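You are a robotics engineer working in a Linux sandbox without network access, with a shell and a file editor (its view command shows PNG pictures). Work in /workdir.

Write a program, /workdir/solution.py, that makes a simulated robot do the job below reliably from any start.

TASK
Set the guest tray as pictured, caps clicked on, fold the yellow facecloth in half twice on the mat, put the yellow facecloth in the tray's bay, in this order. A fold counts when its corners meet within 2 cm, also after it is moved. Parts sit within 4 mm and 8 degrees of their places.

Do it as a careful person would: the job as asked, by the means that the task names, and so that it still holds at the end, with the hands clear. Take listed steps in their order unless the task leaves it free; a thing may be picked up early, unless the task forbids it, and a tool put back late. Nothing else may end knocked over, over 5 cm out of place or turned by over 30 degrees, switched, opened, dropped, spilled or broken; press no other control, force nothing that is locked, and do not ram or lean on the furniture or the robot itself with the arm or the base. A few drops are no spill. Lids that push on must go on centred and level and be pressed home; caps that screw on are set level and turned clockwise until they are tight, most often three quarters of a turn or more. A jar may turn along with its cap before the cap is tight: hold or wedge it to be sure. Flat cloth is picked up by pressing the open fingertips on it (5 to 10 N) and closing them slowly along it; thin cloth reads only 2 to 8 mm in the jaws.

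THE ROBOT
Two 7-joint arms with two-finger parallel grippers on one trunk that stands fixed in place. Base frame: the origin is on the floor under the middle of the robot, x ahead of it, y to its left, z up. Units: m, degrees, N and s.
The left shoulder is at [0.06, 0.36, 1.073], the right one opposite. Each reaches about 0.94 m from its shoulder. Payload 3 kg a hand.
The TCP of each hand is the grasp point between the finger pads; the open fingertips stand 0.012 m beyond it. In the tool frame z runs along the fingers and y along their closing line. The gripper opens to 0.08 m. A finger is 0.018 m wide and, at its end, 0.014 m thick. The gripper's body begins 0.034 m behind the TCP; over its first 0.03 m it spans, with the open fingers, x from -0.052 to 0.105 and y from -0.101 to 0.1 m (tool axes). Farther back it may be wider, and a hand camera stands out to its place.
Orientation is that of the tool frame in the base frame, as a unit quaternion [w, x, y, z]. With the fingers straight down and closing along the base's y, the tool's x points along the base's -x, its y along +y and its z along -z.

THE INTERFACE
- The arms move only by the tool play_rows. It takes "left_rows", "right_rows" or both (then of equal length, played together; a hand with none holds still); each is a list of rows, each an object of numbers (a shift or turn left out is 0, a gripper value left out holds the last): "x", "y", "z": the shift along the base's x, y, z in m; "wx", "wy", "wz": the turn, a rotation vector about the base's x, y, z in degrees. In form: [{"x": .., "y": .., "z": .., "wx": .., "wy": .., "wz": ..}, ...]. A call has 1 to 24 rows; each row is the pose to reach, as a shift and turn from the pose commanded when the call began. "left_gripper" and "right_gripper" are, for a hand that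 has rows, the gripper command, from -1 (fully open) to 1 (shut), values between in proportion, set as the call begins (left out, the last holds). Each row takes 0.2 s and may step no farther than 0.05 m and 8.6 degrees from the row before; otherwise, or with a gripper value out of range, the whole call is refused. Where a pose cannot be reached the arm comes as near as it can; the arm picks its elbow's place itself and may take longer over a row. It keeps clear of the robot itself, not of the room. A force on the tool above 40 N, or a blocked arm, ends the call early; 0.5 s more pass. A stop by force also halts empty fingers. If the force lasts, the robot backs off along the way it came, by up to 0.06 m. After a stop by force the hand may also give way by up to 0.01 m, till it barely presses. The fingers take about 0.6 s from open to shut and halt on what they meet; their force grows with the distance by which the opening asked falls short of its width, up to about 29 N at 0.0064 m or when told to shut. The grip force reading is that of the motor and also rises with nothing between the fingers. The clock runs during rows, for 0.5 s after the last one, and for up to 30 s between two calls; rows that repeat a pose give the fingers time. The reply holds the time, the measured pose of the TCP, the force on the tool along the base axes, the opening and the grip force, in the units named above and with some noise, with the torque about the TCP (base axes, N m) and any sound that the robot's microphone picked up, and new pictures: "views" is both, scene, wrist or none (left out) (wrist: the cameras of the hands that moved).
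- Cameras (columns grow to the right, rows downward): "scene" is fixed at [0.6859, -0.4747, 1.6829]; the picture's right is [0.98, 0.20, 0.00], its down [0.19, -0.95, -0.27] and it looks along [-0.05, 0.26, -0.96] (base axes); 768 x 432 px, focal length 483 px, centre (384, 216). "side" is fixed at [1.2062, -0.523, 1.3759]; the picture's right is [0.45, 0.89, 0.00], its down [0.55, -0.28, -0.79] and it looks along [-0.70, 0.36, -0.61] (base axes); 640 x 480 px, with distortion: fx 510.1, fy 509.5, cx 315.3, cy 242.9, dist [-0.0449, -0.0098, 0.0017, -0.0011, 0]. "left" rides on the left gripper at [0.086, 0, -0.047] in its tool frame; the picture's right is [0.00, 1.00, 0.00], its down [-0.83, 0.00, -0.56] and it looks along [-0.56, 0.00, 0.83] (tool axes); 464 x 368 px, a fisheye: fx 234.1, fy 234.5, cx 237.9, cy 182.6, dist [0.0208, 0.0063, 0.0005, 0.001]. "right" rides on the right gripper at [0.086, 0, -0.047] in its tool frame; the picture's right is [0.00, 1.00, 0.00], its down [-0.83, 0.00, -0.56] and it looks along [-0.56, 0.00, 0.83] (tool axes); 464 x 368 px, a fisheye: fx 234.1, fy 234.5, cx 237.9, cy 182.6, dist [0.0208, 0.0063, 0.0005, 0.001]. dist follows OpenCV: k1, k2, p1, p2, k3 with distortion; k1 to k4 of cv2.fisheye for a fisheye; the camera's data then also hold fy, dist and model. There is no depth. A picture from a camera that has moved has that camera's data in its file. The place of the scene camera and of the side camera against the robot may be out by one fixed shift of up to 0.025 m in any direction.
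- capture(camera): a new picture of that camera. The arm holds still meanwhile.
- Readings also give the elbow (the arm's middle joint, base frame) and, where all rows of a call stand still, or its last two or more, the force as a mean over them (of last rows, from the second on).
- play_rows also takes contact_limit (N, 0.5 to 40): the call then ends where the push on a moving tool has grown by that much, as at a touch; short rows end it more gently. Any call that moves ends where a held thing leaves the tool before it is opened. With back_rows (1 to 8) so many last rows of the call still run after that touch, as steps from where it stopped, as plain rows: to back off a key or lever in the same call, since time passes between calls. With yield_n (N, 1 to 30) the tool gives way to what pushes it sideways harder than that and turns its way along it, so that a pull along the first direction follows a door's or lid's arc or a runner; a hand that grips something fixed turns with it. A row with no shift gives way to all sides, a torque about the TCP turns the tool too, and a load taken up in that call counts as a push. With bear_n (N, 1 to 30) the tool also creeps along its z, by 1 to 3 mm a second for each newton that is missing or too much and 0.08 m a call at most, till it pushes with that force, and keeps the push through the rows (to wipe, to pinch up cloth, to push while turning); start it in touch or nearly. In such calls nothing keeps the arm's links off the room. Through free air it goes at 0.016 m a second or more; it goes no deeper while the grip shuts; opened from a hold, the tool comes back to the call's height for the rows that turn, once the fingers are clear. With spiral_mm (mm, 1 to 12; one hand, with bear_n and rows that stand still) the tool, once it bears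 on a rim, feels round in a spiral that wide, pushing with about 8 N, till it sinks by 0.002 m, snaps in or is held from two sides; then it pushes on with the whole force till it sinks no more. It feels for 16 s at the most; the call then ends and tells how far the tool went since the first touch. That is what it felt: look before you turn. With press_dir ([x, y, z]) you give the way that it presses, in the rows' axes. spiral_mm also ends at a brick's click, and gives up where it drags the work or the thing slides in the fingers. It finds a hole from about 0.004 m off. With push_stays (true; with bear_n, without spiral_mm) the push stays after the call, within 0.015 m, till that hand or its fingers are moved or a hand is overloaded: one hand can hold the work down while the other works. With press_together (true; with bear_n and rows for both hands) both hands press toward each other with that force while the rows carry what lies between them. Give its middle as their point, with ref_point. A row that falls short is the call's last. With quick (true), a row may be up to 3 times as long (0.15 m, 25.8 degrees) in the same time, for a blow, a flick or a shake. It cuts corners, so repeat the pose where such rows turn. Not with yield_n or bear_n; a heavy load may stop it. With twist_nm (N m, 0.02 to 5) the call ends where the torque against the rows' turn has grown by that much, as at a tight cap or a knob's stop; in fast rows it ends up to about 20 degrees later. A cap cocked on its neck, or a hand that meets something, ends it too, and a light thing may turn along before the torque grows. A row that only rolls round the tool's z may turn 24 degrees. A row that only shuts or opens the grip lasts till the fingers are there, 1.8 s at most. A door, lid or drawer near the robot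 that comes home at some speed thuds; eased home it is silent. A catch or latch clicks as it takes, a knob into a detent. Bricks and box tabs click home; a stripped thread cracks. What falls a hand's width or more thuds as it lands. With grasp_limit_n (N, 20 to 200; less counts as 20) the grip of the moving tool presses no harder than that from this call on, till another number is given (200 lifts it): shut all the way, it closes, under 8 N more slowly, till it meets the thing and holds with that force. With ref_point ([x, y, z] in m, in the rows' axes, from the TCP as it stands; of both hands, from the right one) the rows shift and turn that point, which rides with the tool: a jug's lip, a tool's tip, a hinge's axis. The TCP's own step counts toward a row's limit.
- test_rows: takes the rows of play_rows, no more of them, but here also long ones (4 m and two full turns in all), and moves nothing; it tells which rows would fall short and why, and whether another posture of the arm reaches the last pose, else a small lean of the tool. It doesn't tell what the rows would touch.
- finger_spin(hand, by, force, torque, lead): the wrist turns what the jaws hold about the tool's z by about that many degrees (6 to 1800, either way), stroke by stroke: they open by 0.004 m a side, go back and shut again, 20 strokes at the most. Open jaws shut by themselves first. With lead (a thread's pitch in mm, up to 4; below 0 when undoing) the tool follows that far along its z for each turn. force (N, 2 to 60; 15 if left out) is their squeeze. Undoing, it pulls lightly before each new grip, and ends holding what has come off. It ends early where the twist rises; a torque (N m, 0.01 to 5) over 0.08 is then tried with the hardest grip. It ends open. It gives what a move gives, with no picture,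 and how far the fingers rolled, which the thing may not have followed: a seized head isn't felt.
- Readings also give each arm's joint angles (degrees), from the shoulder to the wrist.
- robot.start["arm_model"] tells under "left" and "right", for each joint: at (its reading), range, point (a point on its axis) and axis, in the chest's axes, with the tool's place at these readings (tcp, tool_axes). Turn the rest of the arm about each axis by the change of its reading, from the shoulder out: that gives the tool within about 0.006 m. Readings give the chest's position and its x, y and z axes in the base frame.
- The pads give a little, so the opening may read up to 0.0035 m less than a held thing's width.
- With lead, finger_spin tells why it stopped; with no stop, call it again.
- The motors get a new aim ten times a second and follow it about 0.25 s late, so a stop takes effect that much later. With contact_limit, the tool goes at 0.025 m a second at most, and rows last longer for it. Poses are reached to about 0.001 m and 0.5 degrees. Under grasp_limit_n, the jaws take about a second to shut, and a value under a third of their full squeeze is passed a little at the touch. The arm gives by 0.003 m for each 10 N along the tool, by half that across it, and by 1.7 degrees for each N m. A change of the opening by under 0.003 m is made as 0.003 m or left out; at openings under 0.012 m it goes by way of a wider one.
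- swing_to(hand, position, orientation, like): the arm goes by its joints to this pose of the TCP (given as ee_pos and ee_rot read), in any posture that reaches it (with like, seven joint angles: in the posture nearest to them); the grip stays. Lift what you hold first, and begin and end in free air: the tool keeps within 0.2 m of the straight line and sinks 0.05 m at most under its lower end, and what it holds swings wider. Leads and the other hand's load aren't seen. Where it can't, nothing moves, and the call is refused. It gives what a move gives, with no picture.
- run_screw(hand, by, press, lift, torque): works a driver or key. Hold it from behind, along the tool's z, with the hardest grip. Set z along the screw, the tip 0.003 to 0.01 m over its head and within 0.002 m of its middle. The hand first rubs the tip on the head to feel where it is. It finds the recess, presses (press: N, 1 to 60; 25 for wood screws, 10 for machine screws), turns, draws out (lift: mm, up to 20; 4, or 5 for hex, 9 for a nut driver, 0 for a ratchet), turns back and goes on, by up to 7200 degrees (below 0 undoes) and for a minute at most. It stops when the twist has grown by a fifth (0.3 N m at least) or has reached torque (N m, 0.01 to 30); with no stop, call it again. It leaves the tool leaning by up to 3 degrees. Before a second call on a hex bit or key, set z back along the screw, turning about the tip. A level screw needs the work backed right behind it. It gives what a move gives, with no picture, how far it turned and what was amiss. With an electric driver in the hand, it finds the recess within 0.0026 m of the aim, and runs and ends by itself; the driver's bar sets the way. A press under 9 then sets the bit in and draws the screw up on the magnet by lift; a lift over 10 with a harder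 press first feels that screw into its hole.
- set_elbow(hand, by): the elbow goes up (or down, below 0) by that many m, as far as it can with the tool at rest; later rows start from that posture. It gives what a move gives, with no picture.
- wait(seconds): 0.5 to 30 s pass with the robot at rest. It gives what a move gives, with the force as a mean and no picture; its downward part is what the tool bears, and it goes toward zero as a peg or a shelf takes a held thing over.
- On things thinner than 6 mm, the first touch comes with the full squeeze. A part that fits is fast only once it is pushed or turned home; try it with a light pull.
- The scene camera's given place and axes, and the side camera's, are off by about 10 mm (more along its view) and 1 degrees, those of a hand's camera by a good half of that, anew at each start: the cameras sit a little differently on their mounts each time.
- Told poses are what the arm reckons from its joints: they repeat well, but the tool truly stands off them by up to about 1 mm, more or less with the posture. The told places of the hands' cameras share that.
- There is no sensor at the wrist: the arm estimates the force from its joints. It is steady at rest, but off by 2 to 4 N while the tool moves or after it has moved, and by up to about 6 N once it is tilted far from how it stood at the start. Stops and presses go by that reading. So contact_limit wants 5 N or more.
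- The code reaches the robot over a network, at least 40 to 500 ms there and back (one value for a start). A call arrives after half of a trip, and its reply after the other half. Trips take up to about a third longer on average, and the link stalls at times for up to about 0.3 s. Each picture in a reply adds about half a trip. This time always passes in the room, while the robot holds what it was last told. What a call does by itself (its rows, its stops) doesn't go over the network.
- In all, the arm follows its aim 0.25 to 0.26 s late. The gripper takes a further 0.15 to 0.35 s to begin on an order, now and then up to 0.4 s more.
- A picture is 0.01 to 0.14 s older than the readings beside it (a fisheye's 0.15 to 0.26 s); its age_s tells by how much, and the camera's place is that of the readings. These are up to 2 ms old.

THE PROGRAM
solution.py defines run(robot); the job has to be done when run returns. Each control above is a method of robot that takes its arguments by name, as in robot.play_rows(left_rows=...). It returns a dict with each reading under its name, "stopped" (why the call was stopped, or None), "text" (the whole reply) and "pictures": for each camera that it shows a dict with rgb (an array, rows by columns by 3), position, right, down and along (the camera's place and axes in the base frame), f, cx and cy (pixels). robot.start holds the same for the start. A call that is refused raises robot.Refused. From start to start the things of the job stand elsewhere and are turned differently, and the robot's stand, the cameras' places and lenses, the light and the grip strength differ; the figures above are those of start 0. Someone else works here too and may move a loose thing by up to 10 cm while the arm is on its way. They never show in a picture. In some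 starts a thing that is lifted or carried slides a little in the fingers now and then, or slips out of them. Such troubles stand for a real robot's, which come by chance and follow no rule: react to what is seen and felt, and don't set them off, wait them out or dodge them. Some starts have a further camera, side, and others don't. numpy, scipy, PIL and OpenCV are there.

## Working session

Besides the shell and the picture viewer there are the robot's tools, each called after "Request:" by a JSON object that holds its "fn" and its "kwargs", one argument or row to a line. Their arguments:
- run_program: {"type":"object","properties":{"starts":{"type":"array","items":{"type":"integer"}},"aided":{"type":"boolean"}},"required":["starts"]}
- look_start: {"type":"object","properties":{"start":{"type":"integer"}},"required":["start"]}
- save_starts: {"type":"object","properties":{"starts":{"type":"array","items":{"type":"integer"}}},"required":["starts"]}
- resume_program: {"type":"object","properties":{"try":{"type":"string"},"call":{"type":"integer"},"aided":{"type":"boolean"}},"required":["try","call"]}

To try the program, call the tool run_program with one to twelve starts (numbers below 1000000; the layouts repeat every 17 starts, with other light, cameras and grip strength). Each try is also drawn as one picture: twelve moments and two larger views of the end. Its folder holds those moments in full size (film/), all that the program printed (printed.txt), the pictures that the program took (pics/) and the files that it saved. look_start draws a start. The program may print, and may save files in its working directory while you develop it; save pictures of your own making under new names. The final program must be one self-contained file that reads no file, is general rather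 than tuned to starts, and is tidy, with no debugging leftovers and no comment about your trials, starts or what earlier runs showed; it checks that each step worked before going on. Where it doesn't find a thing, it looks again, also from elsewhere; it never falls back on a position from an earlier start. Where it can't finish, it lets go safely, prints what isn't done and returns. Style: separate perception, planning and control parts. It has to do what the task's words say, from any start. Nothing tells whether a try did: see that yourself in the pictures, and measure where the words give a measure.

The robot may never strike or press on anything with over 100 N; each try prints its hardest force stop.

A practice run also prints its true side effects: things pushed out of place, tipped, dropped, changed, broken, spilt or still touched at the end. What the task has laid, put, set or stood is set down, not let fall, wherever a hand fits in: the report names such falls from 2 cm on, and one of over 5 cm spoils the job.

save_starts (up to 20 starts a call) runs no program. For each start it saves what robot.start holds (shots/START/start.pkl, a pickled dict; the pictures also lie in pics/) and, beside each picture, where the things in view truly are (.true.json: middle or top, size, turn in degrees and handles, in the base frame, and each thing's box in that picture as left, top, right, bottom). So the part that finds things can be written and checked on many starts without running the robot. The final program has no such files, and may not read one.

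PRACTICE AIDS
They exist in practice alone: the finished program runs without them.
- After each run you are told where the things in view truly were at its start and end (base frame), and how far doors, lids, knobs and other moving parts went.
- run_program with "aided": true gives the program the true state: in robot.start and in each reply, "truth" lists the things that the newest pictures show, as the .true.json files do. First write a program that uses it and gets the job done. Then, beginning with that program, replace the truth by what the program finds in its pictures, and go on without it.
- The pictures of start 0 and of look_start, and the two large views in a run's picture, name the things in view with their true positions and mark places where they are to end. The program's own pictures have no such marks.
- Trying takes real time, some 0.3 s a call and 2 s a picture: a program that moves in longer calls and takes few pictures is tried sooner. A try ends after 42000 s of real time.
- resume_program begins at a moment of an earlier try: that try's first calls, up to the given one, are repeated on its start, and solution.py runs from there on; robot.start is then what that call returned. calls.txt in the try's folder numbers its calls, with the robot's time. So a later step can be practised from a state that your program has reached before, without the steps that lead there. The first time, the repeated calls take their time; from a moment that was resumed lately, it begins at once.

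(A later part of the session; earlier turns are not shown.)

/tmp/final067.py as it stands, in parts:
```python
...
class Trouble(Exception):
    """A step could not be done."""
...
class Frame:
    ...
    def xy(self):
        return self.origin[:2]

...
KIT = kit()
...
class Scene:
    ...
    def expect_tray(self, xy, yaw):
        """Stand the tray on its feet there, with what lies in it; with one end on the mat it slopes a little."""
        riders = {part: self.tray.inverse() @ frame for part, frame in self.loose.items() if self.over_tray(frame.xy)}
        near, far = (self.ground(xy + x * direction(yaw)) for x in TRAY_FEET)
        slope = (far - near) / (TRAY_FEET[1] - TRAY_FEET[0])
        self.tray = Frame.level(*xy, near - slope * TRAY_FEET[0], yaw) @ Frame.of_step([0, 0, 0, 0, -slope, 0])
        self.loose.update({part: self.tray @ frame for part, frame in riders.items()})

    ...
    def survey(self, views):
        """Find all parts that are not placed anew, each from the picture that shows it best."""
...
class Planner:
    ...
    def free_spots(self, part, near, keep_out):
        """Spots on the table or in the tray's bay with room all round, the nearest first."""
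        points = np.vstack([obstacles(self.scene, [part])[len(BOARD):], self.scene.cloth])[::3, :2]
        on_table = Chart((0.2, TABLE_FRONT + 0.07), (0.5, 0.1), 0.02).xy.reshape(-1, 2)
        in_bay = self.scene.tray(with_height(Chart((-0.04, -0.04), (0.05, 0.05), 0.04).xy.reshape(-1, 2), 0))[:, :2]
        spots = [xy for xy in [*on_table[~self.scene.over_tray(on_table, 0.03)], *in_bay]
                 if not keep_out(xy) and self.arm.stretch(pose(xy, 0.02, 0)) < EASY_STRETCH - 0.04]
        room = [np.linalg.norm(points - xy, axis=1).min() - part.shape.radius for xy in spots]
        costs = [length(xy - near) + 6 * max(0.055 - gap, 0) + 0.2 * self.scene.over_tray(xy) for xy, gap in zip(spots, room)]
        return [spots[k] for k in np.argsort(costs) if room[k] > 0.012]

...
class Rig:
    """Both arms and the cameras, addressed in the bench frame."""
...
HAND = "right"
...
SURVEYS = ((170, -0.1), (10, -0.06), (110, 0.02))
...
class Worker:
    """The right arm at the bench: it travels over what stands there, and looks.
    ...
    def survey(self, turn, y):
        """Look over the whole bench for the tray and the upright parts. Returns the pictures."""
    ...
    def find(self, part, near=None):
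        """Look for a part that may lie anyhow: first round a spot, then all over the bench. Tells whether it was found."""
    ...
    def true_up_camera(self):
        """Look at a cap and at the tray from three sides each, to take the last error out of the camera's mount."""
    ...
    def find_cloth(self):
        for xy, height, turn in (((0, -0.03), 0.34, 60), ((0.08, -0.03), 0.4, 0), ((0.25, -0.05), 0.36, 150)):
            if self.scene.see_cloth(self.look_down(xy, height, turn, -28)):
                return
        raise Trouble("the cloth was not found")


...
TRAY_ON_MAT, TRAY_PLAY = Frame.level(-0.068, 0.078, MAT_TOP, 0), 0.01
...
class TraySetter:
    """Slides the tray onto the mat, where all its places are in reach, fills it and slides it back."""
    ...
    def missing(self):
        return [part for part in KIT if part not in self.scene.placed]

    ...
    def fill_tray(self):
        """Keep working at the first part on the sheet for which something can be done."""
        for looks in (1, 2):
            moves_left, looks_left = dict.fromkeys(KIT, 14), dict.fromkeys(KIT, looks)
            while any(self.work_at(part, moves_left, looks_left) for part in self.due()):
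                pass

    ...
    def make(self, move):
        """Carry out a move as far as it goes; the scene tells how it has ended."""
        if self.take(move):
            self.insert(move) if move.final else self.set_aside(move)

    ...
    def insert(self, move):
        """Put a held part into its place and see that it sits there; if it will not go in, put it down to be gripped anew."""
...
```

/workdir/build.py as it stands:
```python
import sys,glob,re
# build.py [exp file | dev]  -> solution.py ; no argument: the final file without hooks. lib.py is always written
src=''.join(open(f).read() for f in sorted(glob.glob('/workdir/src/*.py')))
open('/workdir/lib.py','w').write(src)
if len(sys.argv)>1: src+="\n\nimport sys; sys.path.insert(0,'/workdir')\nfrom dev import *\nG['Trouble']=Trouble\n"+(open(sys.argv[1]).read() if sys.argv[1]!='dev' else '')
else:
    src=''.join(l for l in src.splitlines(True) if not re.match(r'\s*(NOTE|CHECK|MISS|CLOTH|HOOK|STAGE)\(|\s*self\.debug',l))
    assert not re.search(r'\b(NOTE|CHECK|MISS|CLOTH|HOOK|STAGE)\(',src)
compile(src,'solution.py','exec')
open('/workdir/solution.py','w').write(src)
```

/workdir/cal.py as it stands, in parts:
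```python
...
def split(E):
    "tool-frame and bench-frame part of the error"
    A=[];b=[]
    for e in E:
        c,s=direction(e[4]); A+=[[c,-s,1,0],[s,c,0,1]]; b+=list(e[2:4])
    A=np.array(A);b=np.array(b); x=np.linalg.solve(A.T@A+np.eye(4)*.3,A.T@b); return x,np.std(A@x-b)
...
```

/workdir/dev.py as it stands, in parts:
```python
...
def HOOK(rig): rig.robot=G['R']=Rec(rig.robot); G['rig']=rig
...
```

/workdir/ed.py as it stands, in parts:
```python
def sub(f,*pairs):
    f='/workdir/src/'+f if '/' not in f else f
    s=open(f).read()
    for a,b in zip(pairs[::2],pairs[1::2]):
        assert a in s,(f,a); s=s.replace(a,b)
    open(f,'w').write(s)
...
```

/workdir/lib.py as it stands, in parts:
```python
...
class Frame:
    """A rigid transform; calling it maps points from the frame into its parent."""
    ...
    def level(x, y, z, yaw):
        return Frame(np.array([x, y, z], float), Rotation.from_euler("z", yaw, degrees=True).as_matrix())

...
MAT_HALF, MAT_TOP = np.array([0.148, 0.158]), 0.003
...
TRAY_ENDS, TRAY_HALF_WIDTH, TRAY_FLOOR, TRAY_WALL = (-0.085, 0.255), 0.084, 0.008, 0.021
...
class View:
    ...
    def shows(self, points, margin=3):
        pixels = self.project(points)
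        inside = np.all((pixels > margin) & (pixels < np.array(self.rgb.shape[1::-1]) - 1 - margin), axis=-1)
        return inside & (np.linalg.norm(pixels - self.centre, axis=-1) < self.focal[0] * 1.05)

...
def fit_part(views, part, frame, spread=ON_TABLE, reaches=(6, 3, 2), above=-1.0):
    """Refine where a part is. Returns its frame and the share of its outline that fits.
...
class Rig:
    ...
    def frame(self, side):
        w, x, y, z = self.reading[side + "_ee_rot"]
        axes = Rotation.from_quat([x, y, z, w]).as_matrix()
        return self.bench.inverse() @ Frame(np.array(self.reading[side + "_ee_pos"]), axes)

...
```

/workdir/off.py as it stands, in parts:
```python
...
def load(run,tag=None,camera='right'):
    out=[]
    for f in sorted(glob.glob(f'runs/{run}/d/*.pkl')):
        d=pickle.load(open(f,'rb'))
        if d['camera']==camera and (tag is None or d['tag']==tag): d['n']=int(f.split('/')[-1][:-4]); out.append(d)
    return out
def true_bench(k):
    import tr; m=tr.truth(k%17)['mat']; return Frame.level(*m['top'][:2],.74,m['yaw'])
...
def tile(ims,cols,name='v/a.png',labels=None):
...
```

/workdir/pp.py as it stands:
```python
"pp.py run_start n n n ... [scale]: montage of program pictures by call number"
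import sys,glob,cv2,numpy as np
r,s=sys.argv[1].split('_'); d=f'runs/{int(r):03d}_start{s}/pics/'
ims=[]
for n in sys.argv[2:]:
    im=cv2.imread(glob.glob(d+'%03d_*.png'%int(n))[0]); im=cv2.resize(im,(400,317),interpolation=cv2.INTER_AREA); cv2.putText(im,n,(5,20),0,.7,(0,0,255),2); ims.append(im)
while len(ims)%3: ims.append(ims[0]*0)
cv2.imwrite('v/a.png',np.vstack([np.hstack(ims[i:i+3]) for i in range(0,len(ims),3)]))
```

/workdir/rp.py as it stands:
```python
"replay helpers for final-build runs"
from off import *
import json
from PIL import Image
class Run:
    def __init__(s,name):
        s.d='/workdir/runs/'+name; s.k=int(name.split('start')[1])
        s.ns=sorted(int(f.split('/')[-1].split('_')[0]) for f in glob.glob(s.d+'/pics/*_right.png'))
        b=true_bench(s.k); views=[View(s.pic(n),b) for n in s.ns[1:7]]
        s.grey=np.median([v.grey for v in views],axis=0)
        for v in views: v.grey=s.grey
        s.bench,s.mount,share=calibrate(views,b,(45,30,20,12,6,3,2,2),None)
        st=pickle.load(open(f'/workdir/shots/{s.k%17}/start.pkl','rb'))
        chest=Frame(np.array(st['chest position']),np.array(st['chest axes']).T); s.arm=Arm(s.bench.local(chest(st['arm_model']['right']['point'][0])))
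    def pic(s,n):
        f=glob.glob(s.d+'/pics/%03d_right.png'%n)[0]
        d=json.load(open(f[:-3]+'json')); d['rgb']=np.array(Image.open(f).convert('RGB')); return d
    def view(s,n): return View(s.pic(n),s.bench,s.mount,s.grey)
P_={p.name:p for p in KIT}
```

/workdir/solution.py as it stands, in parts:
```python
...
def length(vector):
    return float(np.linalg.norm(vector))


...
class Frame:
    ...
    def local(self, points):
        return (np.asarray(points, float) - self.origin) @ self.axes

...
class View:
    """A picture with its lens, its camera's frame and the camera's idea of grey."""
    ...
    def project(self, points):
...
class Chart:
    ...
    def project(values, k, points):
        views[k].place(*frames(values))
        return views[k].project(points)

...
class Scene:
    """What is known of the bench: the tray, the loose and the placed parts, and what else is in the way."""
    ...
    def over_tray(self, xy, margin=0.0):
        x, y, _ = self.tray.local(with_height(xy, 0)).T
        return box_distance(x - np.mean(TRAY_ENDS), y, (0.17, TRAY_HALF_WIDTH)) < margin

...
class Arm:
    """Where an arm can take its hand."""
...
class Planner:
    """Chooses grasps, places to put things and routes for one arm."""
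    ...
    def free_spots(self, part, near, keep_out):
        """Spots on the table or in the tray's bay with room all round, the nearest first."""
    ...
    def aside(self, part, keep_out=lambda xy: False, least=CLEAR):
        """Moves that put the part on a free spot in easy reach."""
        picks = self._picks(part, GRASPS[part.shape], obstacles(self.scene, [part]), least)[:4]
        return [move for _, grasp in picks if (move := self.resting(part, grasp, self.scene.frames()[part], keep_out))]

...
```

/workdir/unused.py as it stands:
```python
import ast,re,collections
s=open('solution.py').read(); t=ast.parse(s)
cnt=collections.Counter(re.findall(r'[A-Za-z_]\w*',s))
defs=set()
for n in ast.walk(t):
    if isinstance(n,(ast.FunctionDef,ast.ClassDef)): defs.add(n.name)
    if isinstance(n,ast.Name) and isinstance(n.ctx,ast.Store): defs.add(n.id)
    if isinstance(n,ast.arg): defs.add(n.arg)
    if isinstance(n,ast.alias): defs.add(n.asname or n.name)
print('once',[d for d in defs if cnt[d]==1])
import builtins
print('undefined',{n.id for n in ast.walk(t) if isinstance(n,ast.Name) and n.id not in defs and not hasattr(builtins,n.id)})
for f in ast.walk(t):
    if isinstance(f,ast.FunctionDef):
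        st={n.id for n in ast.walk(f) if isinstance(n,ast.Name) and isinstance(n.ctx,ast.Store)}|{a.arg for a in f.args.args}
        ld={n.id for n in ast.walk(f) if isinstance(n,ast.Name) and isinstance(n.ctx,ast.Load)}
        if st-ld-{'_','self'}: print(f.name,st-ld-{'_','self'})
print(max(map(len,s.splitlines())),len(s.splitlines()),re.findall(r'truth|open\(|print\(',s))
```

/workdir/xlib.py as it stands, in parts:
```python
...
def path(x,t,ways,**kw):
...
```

```bash
cd /workdir && ./py pp.py 67_163 441 729 731 733 739 741 743 745 748 && cat > a58.py <<'EOF'
from rp import *
r=Run('067_start163'); lid=P_['pot lid']
f0=Frame.level(-0.068,0.078,MAT_TOP+TRAY_FLOOR,0)
for n in r.ns:
    if n>441 and n<800:
        v=r.view(n)
        if v.shows(f0.origin,15):
            f,s=fit_part([v],lid,f0); print(n,round(s,2),(f.origin*1e3).round(),(v.frame.origin*1e3).round(),end=' | ')
EOF
./py a58.py
```

```text
466 0.09 [-76.  88.  11.] [ 221. -208.  206.] | 478 0.05 [-76.  78.  11.] [ 87.  43. 156.] | 484 0.08 [-74.  78.  11.] [ 93.  68. 248.] | 491 0.02 [-70.  84.  11.] [177. 125. 154.] | 496 0.06 [-74.  77.  11.] [ 94.  68. 248.] | 498 0.26 [-54.  64.  11.] [  85. -105.  279.] | 506 0.04 [-73.  77.  11.] [ 95.  70. 248.] | 508 0.0 [-68.  78.  11.] [ 203. -212.  206.] | 522 0.12 [-73.  73.  11.] [207.  77. 178.] | 529 0.02 [-71.  75.  11.] [ 93.  68. 248.] | 531 0.14 [-77.  74.  11.] [ 154. -292.  148.] | 538 0.14 [-74.  74.  11.] [244.  76. 177.] | 544 0.06 [-74.  77.  11.] [ 94.  68. 248.] | 552 0.0 [-68.  78.  11.] [ 62. -59. 113.] | 557 0.06 [-73.  78.  11.] [ 93.  68. 247.] | 566 0.0 [-68.  78.  11.] [ 63. -59. 120.] | 571 0.08 [-74.  79.  11.] [ 93.  68. 248.] | 580 0.0 [-68.  78.  11.] [ 62. -58. 122.] | 585 0.06 [-73.  78.  11.] [ 93.  68. 248.] | 599 0.06 [-73.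  78.  11.] [ 93.  68. 248.] | 609 0.06 [-73.  77.  11.] [ 94.  70. 247.] | 611 0.04 [-71.  74.  11.] [222.  54. 206.] | 613 0.0 [-68.  78.  11.] [ 119. -120.  206.] | 618 0.05 [-74.  77.  11.] [105.  51. 205.] | 620 0.0 [-68.  78.  11.] [ -27. -113.  206.] | 622 0.0 [-68.  78.  11.] [-112.   52.  205.] | 624 0.1 [-69.  83.  11.] [  49. -158.  277.] | 627 0.0 [-68.  78.  11.] [ 149. -150.  277.] | 633 0.08 [-73.  77.  11.] [ 94.  70. 248.] | 636 0.07 [-74.  74.  11.] [201. 207. 205.] | 638 0.0 [-68.  78.  11.] [268.  15. 206.] | 643 0.08 [-72.  75.  11.] [204. 106. 207.] | 645 0.06 [-83.  84.  11.] [255. -89. 205.] | 650 0.0 [-68.  78.  11.] [ 86.  19. 279.] | 658 0.06 [-73.  77.  11.] [ 93.  70. 248.] | 661 0.12 [-74.  75.  11.] [258.  98. 205.] | 663 0.1 [-67.  76.  11.] [ 236. -103.  205.] | 668 0.16 [-62.  77.  11.] [219. 173. 206.] | 670 0.05 [-74.  76.  11.] [218. -30. 205.] | 674 0.09 [-74.  73.  11.] [ 269. -209.  148.] | 678 0.32 [-64.  76.  11.] [ 304. -189.  206.] | 697 0.0 [-68.  78.  11.] [ 354. -107.  206.] | 704 0.28 [-78.  78.  11.] [ 277. -211.  148.] | 709 0.03 [-73.  74.  11.] [123.  78. 178.] | 715 0.06 [-73.  78.  11.] [ 92.  69. 248.] | 717 0.12 [-85.  78.  11.] [ 189. -200.  148.] | 722 0.05 [-76.  74.  11.] [163.  78. 178.] | 729 0.06 [-73.  78.  11.] [ 92.  69. 248.] | 739 0.0 [-68.  78.  11.] [ 93.  71. 248.] | 741 0.04 [-71.  75.  11.] [220.  55. 206.] | 743 0.0 [-68.  78.  11.] [ 116. -120.  206.] | 748 0.04 [-73.  77.  11.] [107.  51. 207.] | 750 0.0 [-68.  78.  11.] [ -26. -113.  206.] | 752 0.0 [-68.  78.  11.] [-111.   53.  205.] | 754 0.08 [-68.  82.  11.] [  50. -157.  277.] | 756 0.0 [-68.  78.  11.] [ 149. -148.  278.] | 762 0.08 [-74.  79.  11.] [ 93.  70. 248.] | 765 0.04 [-66.  77.  11.] [200. 207. 206.] | 767 0.0 [-68.  78.  11.] [267.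  16. 205.] | 773 0.04 [-73.  75.  11.] [205. 107. 206.] | 775 0.14 [-73.  86.  11.] [256. -89. 206.] | 780 0.0 [-68.  78.  11.] [ 85.  20. 280.] | 788 0.06 [-73.  78.  11.] [ 92.  71. 248.] | 790 0.12 [-74.  75.  11.] [257. 100. 206.] | 792 0.13 [-68.  79.  11.] [ 236. -101.  206.] | 797 0.24 [-56.  81.  11.] [218. 173. 206.] | 799 0.05 [-74.  76.  11.] [217. -29. 206.] | 
```

View /workdir/v/a.png

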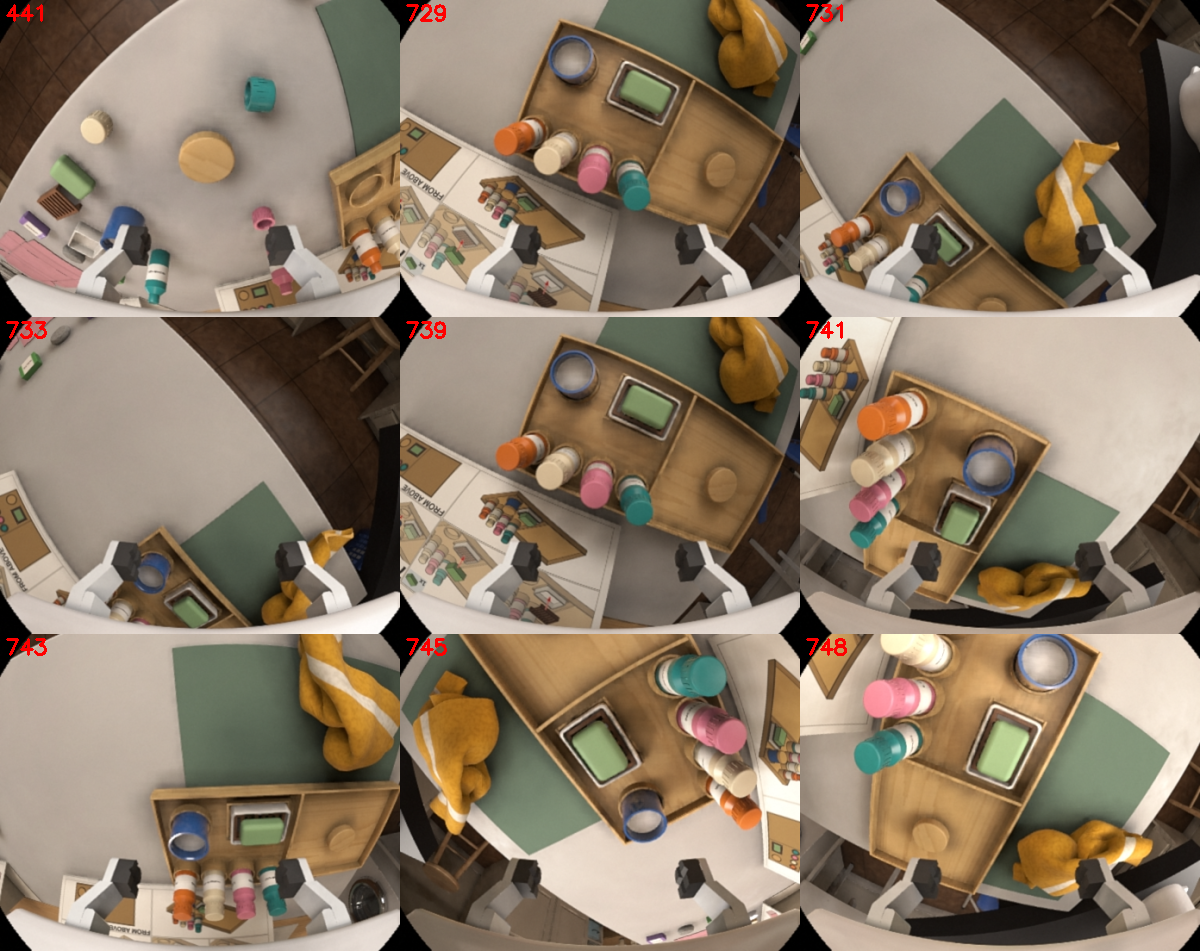

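```bash
cd /workdir && cat > /tmp/e.py <<'EOF'
import sys; sys.path.insert(0,'/workdir')
from ed import *
sub('src/e_plan.py','''with room all round, the nearest first."""''','''with room all round, the nearest first. A wooden part would not show in the bay."""''',
'''0.03)], *in_bay]''','''0.03)], *(() if part.colour == "wood" else in_bay)]''')
EOF
python /tmp/e.py && python build.py && diff /tmp/final067.py solution.py; cp solution.py /tmp/final068.py; python cn.py 067_start163 430 436 441 || cat cn.py
cat > a59.py <<'EOF'
from rp import *
r=Run('067_start163')
pickle.dump(dict(b=(r.bench.origin,r.bench.axes),m=(r.mount.origin,r.mount.axes),g=r.grey),open('/workdir/v/l163.pkl','wb'))
print([(k,p.name) for k,p in enumerate(KIT)])
EOF
./py a59.py
cat > exp/rep4.py <<'EOF'
G['stop']='tray'
def run(robot):
    R=pickle.load(open('/workdir/v/l163.pkl','rb'))
    if 'arm_model' not in robot.start: robot.start['arm_model']=pickle.load(open('/workdir/shots/0/start.pkl','rb'))['arm_model']
    rig=Rig(robot); HOOK(rig)
    rig.bench=Frame(*R['b']); rig.mounts[HAND]=Frame(*R['m']); rig.greys[HAND]=R['g']
    w=Worker(rig); s=w.scene; s.expect_tray(TRAY_ON_MAT.xy,0)
    for k in (2,3): s.placed[KIT[k]]=Frame.level(*KIT[k].place,0)
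    t=TraySetter(w); w.find_cloth(); w.survey(*SURVEYS[0])
    for k in (4,5): w.find(KIT[k], s.loose[KIT[k]].xy if KIT[k] in s.loose else np.array([0.24,-0.04]))
    w.true_up_camera()
    import time; t0=time.time(); make=t.make
    def timed(m):
        if time.time()-t0>2100: raise Trouble('test over')
        print('move',m.part.name,'final' if m.final else 'aside',m.goal.xy.round(3)); make(m)
    t.make=timed
    t.fill_tray()
    print('missing',[p.name for p in t.missing()])
EOF
python build.py exp/rep4.py && python -c "import solution"; sed -n 385,402p runs/067_start163/calls.txt
```

```text
1371c1371
<         """Spots on the table or in the tray's bay with room all round, the nearest first."""
---
>         """Spots on the table or in the tray's bay with room all round, the nearest first. A wooden part would not show in the bay."""
1375c1375
<         spots = [xy for xy in [*on_table[~self.scene.over_tray(on_table, 0.03)], *in_bay]
---
>         spots = [xy for xy in [*on_table[~self.scene.over_tray(on_table, 0.03)], *(() if part.colour == "wood" else in_bay)]
276 276 [('430', '380'), ('436', '386'), ('441', '390')]
[(0, 'teal bottle'), (1, 'pink bottle'), (2, 'cream bottle'), (3, 'orange bottle'), (4, 'teal cap'), (5, 'pink cap'), (6, 'cream cap'), (7, 'orange cap'), (8, 'soap dish'), (9, 'soap rest'), (10, 'soap'), (11, 'cotton pot'), (12, 'pot lid')]
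385 863.6 s play_rows
386 863.8 s capture
387 871.2 s play_rows
388 874.3 s swing_to
389 878.7 s play_rows
390 878.9 s capture
391 883.1 s play_rows
392 885.2 s play_rows
393 886.1 s play_rows
394 889.4 s play_rows
395 892.3 s play_rows
396 894.3 s play_rows
397 896.4 s play_rows
398 897.7 s play_rows
399 906.5 s play_rows
400 906.8 s capture
401 911.2 s play_rows
402 913.3 s play_rows
```

Request:
{"fn": "resume_program", "kwargs": {
  "try": "067_start163",
  "call": 386
}}

```text
start 163: the program ran to its end; ended at 1531 s after 309 calls; force stops 1, the hardest at 40 N; side effects: none; picture: runs/068_start163/film.png
truly, at the start (base frame, m): soap dish middle [0.785, -0.54, 0.749], turned -28.0 degrees; soap rest middle [0.709, -0.569, 0.746], turned -51.0 degrees; guest soap middle [0.65, -0.53, 0.749], turned 49.0 degrees; cotton pot middle [0.708, -0.468, 0.763], turned -50.0 degrees; pot lid middle [0.607, -0.436, 0.749], turned -140.0 degrees; shampoo bottle middle [0.671, -0.412, 0.78], turned -172.0 degrees; lotion bottle middle [0.589, -0.36, 0.78], turned 161.0 degrees; shower gel bottle middle [0.526, -0.41, 0.78], turned 56.0 degrees; bath oil bottle middle [0.522, -0.312, 0.78], turned -43.0 degrees; bottle cap middle [0.497, -0.358, 0.748], turned -68.0 degrees; bottle cap middle [0.464, -0.403, 0.748], turned -127.0 degrees; bottle cap middle [0.583, -0.492, 0.748], turned -13.0 degrees; bottle cap middle [0.433, -0.373, 0.748], turned 131.0 degrees; yellow facecloth middle [0.483, -0.068, 0.77], its own corners [[0.386, -0.066, 0.753], [0.464, -0.079, 0.746], [0.552, -0.185, 0.766], [0.406, -0.038, 0.755]], 27% lying open; mat top [0.46, -0.126, 0.743], turned -45.0 degrees; tray's bay top [0.708, -0.26, 0.748], turned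 -45.0 degrees
truly, at the end (base frame, m): soap dish middle [0.532, -0.145, 0.759], turned -45.0 degrees; soap rest middle [0.531, -0.145, 0.76], turned -46.0 degrees; guest soap middle [0.532, -0.145, 0.775], turned 135.0 degrees; cotton pot middle [0.591, -0.205, 0.772], turned -36.0 degrees; pot lid middle [0.591, -0.206, 0.797], turned -78.0 degrees; shampoo bottle middle [0.58, -0.065, 0.79], turned 126.0 degrees; lotion bottle middle [0.609, -0.094, 0.789], turned -159.0 degrees; shower gel bottle middle [0.636, -0.124, 0.789], turned 144.0 degrees; bath oil bottle middle [0.666, -0.152, 0.789], turned 45.0 degrees; bottle cap middle [0.58, -0.065, 0.827], turned -58.0 degrees; bottle cap middle [0.609, -0.095, 0.826], turned -2.0 degrees; bottle cap middle [0.637, -0.124, 0.826], turned 58.0 degrees; bottle cap middle [0.666, -0.152, 0.826], turned -172.0 degrees; yellow facecloth middle [0.364, -0.186, 0.767], its own corners [[0.344, -0.085, 0.747], [0.345, -0.194, 0.746], [0.282, -0.284, 0.746], [0.313, -0.144, 0.776]], 24% lying open; mat top [0.46, -0.126, 0.743], turned -45.0 degrees; tray's bay top [0.467, -0.022, 0.751], turned -45.0 degrees
move teal bottle final [0.039 0.127]
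move pink bottle final [0.08  0.127]
move pink bottle aside [0.323 0.085]
move pink bottle aside [0.444 0.001]
move pink bottle final [0.08  0.127]
move teal cap aside [0.379 0.022]
move teal cap final [0.042 0.127]
move pink cap aside [0.298 0.022]
move pink cap aside [0.318 0.022]
move pink cap final [0.081 0.126]
move cream cap final [0.122 0.127]
move orange cap final [0.162 0.126]
move soap dish final [0.063 0.037]
move soap rest final [0.063 0.037]
move soap final [0.063 0.037]
move cotton pot final [0.146 0.036]
move pot lid final [0.147 0.036]
missing []
```

```bash
cd /workdir && cp /tmp/final068.py solution.py
```

```text
(no output)
```

```bash
cd /workdir && python build.py && cmp solution.py /tmp/final068.py && python unused.py && grep -nE "open\(|pickle|truth|NOTE|CHECK|HOOK|STAGE|debug" solution.py; cat > a60.py <<'EOF'
from rp import *
import solution as S
s=S.Scene(); s.expect_tray(S.TRAY_ON_MAT.xy,0); K={p.name:p for p in S.KIT}
r=Run('067_start163'); pl=S.Planner(s,S.Arm(r.arm.shoulder))
sc=Scene(); sc.expect_tray(TRAY_ON_MAT.xy,0); sc.survey([r.view(n) for n in (430,432,434,436)])
for p,f in sc.loose.items(): s.loose[K[p.name]]=S.Frame(f.origin,f.axes)
lid=K['pot lid']; near=np.array([0.235,-0.085]); print('lid at',s.loose[lid].xy)
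for name,keep in (('anywhere',lambda xy:False),('away from cap',lambda xy:S.length(xy-near)<0.16)):
    print(name,[(m.goal.xy,bool(s.over_tray(m.goal.xy))) for m in pl.aside(lid,keep)])
print('bay spots: lid',sum(bool(s.over_tray(xy)) for xy in pl.free_spots(lid,near,lambda xy:False)),'cap',sum(bool(s.over_tray(xy)) for xy in pl.free_spots(K['cream cap'],near,lambda xy:False)))
ims=[]
for k in range(154,164):
    d='runs/067_start%d'%k; b=true_bench(k)
    fs=sorted(glob.glob(d+'/pics/*_right.json'),key=lambda f:int(f.split('/')[-1].split('_')[0]))
    z=[b.local(np.array(json.load(open(f))['position']))[2] for f in fs]
    print(k,'three-sided searches at',[int(fs[i].split('/')[-1].split('_')[0]) for i in range(len(z)-2) if all(abs(v-.206)<.004 for v in z[i:i+3])][:14])
    ims.append(cv2.resize(cv2.imread(fs[-2][:-4]+'png'),(348,276),interpolation=cv2.INTER_AREA)[:,:,::-1])
tile(ims,4,labels=list(range(154,164)))
EOF
./py a60.py
```

```text
once ['__matmul__', '__call__']
undefined {'trouble'}
146 2636 ['print(', 'print(']
lid at [ 0.28 -0.1 ]
anywhere [(array([ 0.28, -0.1 ]), False), (array([ 0.28, -0.1 ]), False), (array([ 0.28, -0.1 ]), False), (array([ 0.28, -0.1 ]), False)]
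away from cap []
bay spots: lid 0 cap 9
154 three-sided searches at []
155 three-sided searches at []
156 three-sided searches at []
157 three-sided searches at []
158 three-sided searches at []
159 three-sided searches at []
160 three-sided searches at []
161 three-sided searches at []
162 three-sided searches at []
163 three-sided searches at []
```

View /workdir/v/a.png

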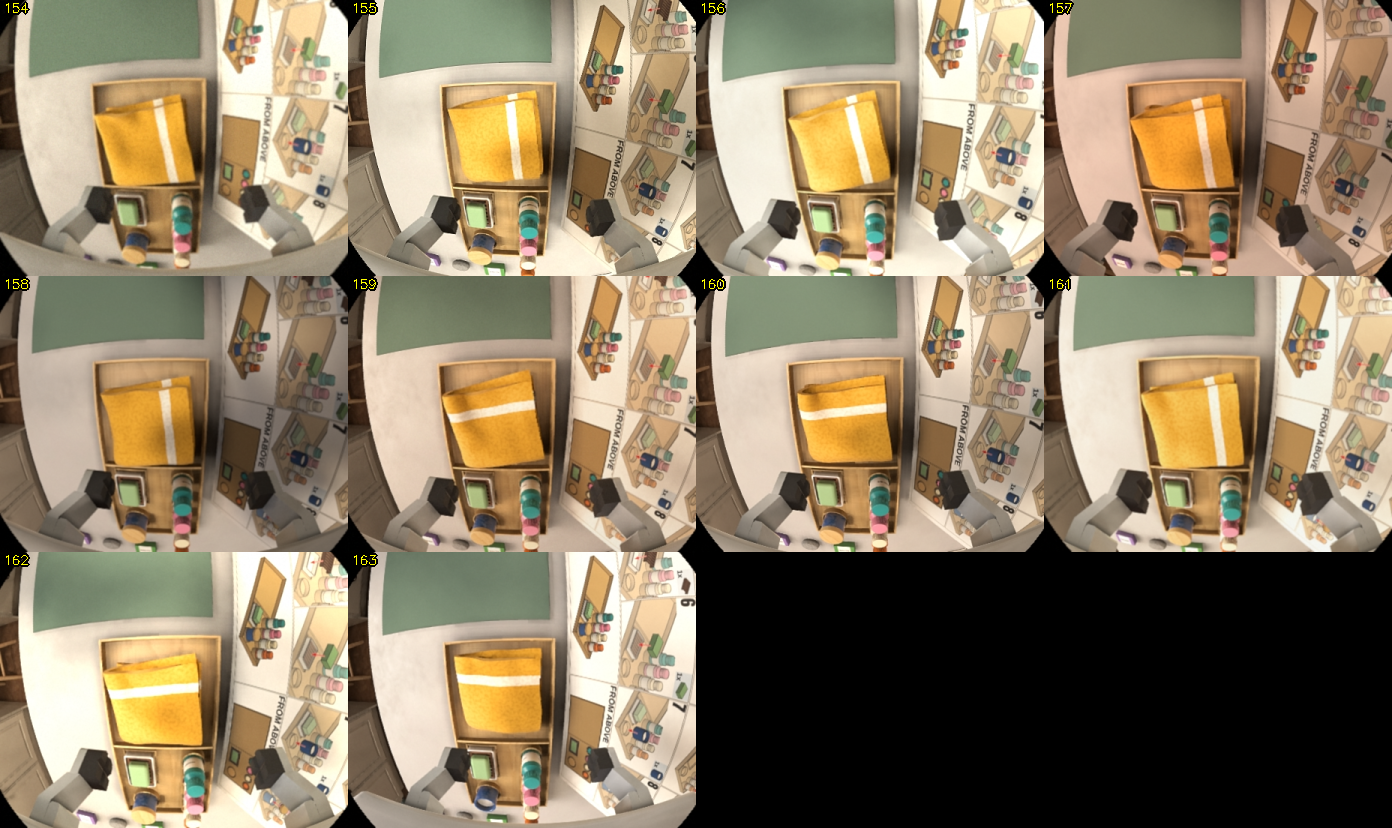

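```bash
cd /workdir && cat > a61.py <<'EOF'
from off import *
import json,re
from PIL import Image
ims=[];lab=[]
for k in range(154,164):
    d='runs/067_start%d'%k; b=true_bench(k)
    fs=sorted(glob.glob(d+'/pics/*_right.json'),key=lambda f:int(f.split('/')[-1].split('_')[0]))
    z=[b.local(np.array(json.load(open(f))['position']))[2] for f in fs]
    hits=[i for i in range(12,len(z)-2) if all(abs(v-.2)<.012 for v in z[i:i+3]) and np.ptp(z[i:i+3])<.003]
    out=''
    for f in fs[55:]:
        p=json.load(open(f)); p['rgb']=np.array(Image.open(f[:-4]+'png').convert('RGB')); v=View(p,b)
        P=np.array([[x,y,.02] for x in (.25,.27,.29) for y in (.05,.07,.09)])
        if not v.shows(P,2).all(): out+='.'; continue
        uv=v.project(P).astype(int); c=np.median(p['rgb'][uv[:,1],uv[:,0]],0).astype(float)
        out+='B' if c[0]/(c[2]+1)>2.6 else '-'
    print(k,'searches',[int(fs[i].split('/')[-1].split('_')[0]) for i in hits][:10],'times in bay',len(re.findall('B{3,}',out)))
    if k<163:
        for i in hits[:4]: ims.append(cv2.resize(cv2.imread(fs[i][:-4]+'png'),(348,276),interpolation=cv2.INTER_AREA)[:,:,::-1]); lab.append('%d %s'%(k,fs[i].split('/')[-1][:4]))
tile(ims or [np.zeros((50,50,3),np.uint8)],4,labels=lab or ['none'])
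EOF
./py a61.py; cmp solution.py /tmp/final068.py
```

```text
154 searches [328, 346] times in bay 1
155 searches [257] times in bay 3
156 searches [] times in bay 0
157 searches [] times in bay 3
158 searches [] times in bay 2
159 searches [] times in bay 3
160 searches [] times in bay 1
161 searches [245] times in bay 1
162 searches [156, 239] times in bay 1
163 searches [159, 187, 212, 225, 243, 262, 280, 282, 302, 341] times in bay 1
```

View /workdir/v/a.png

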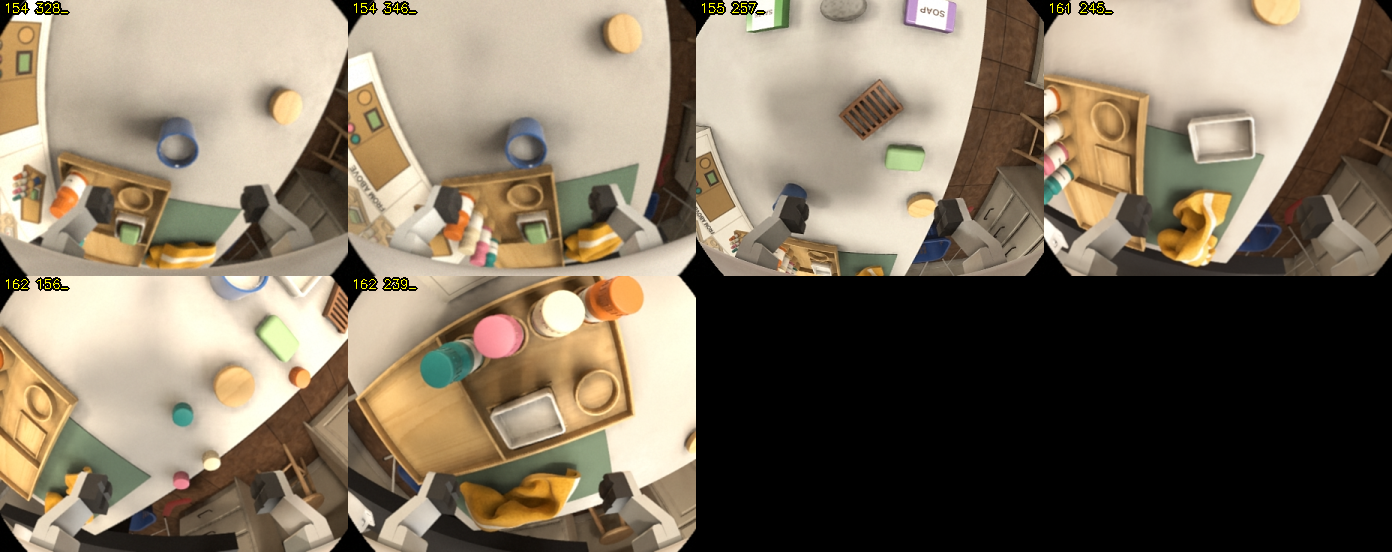

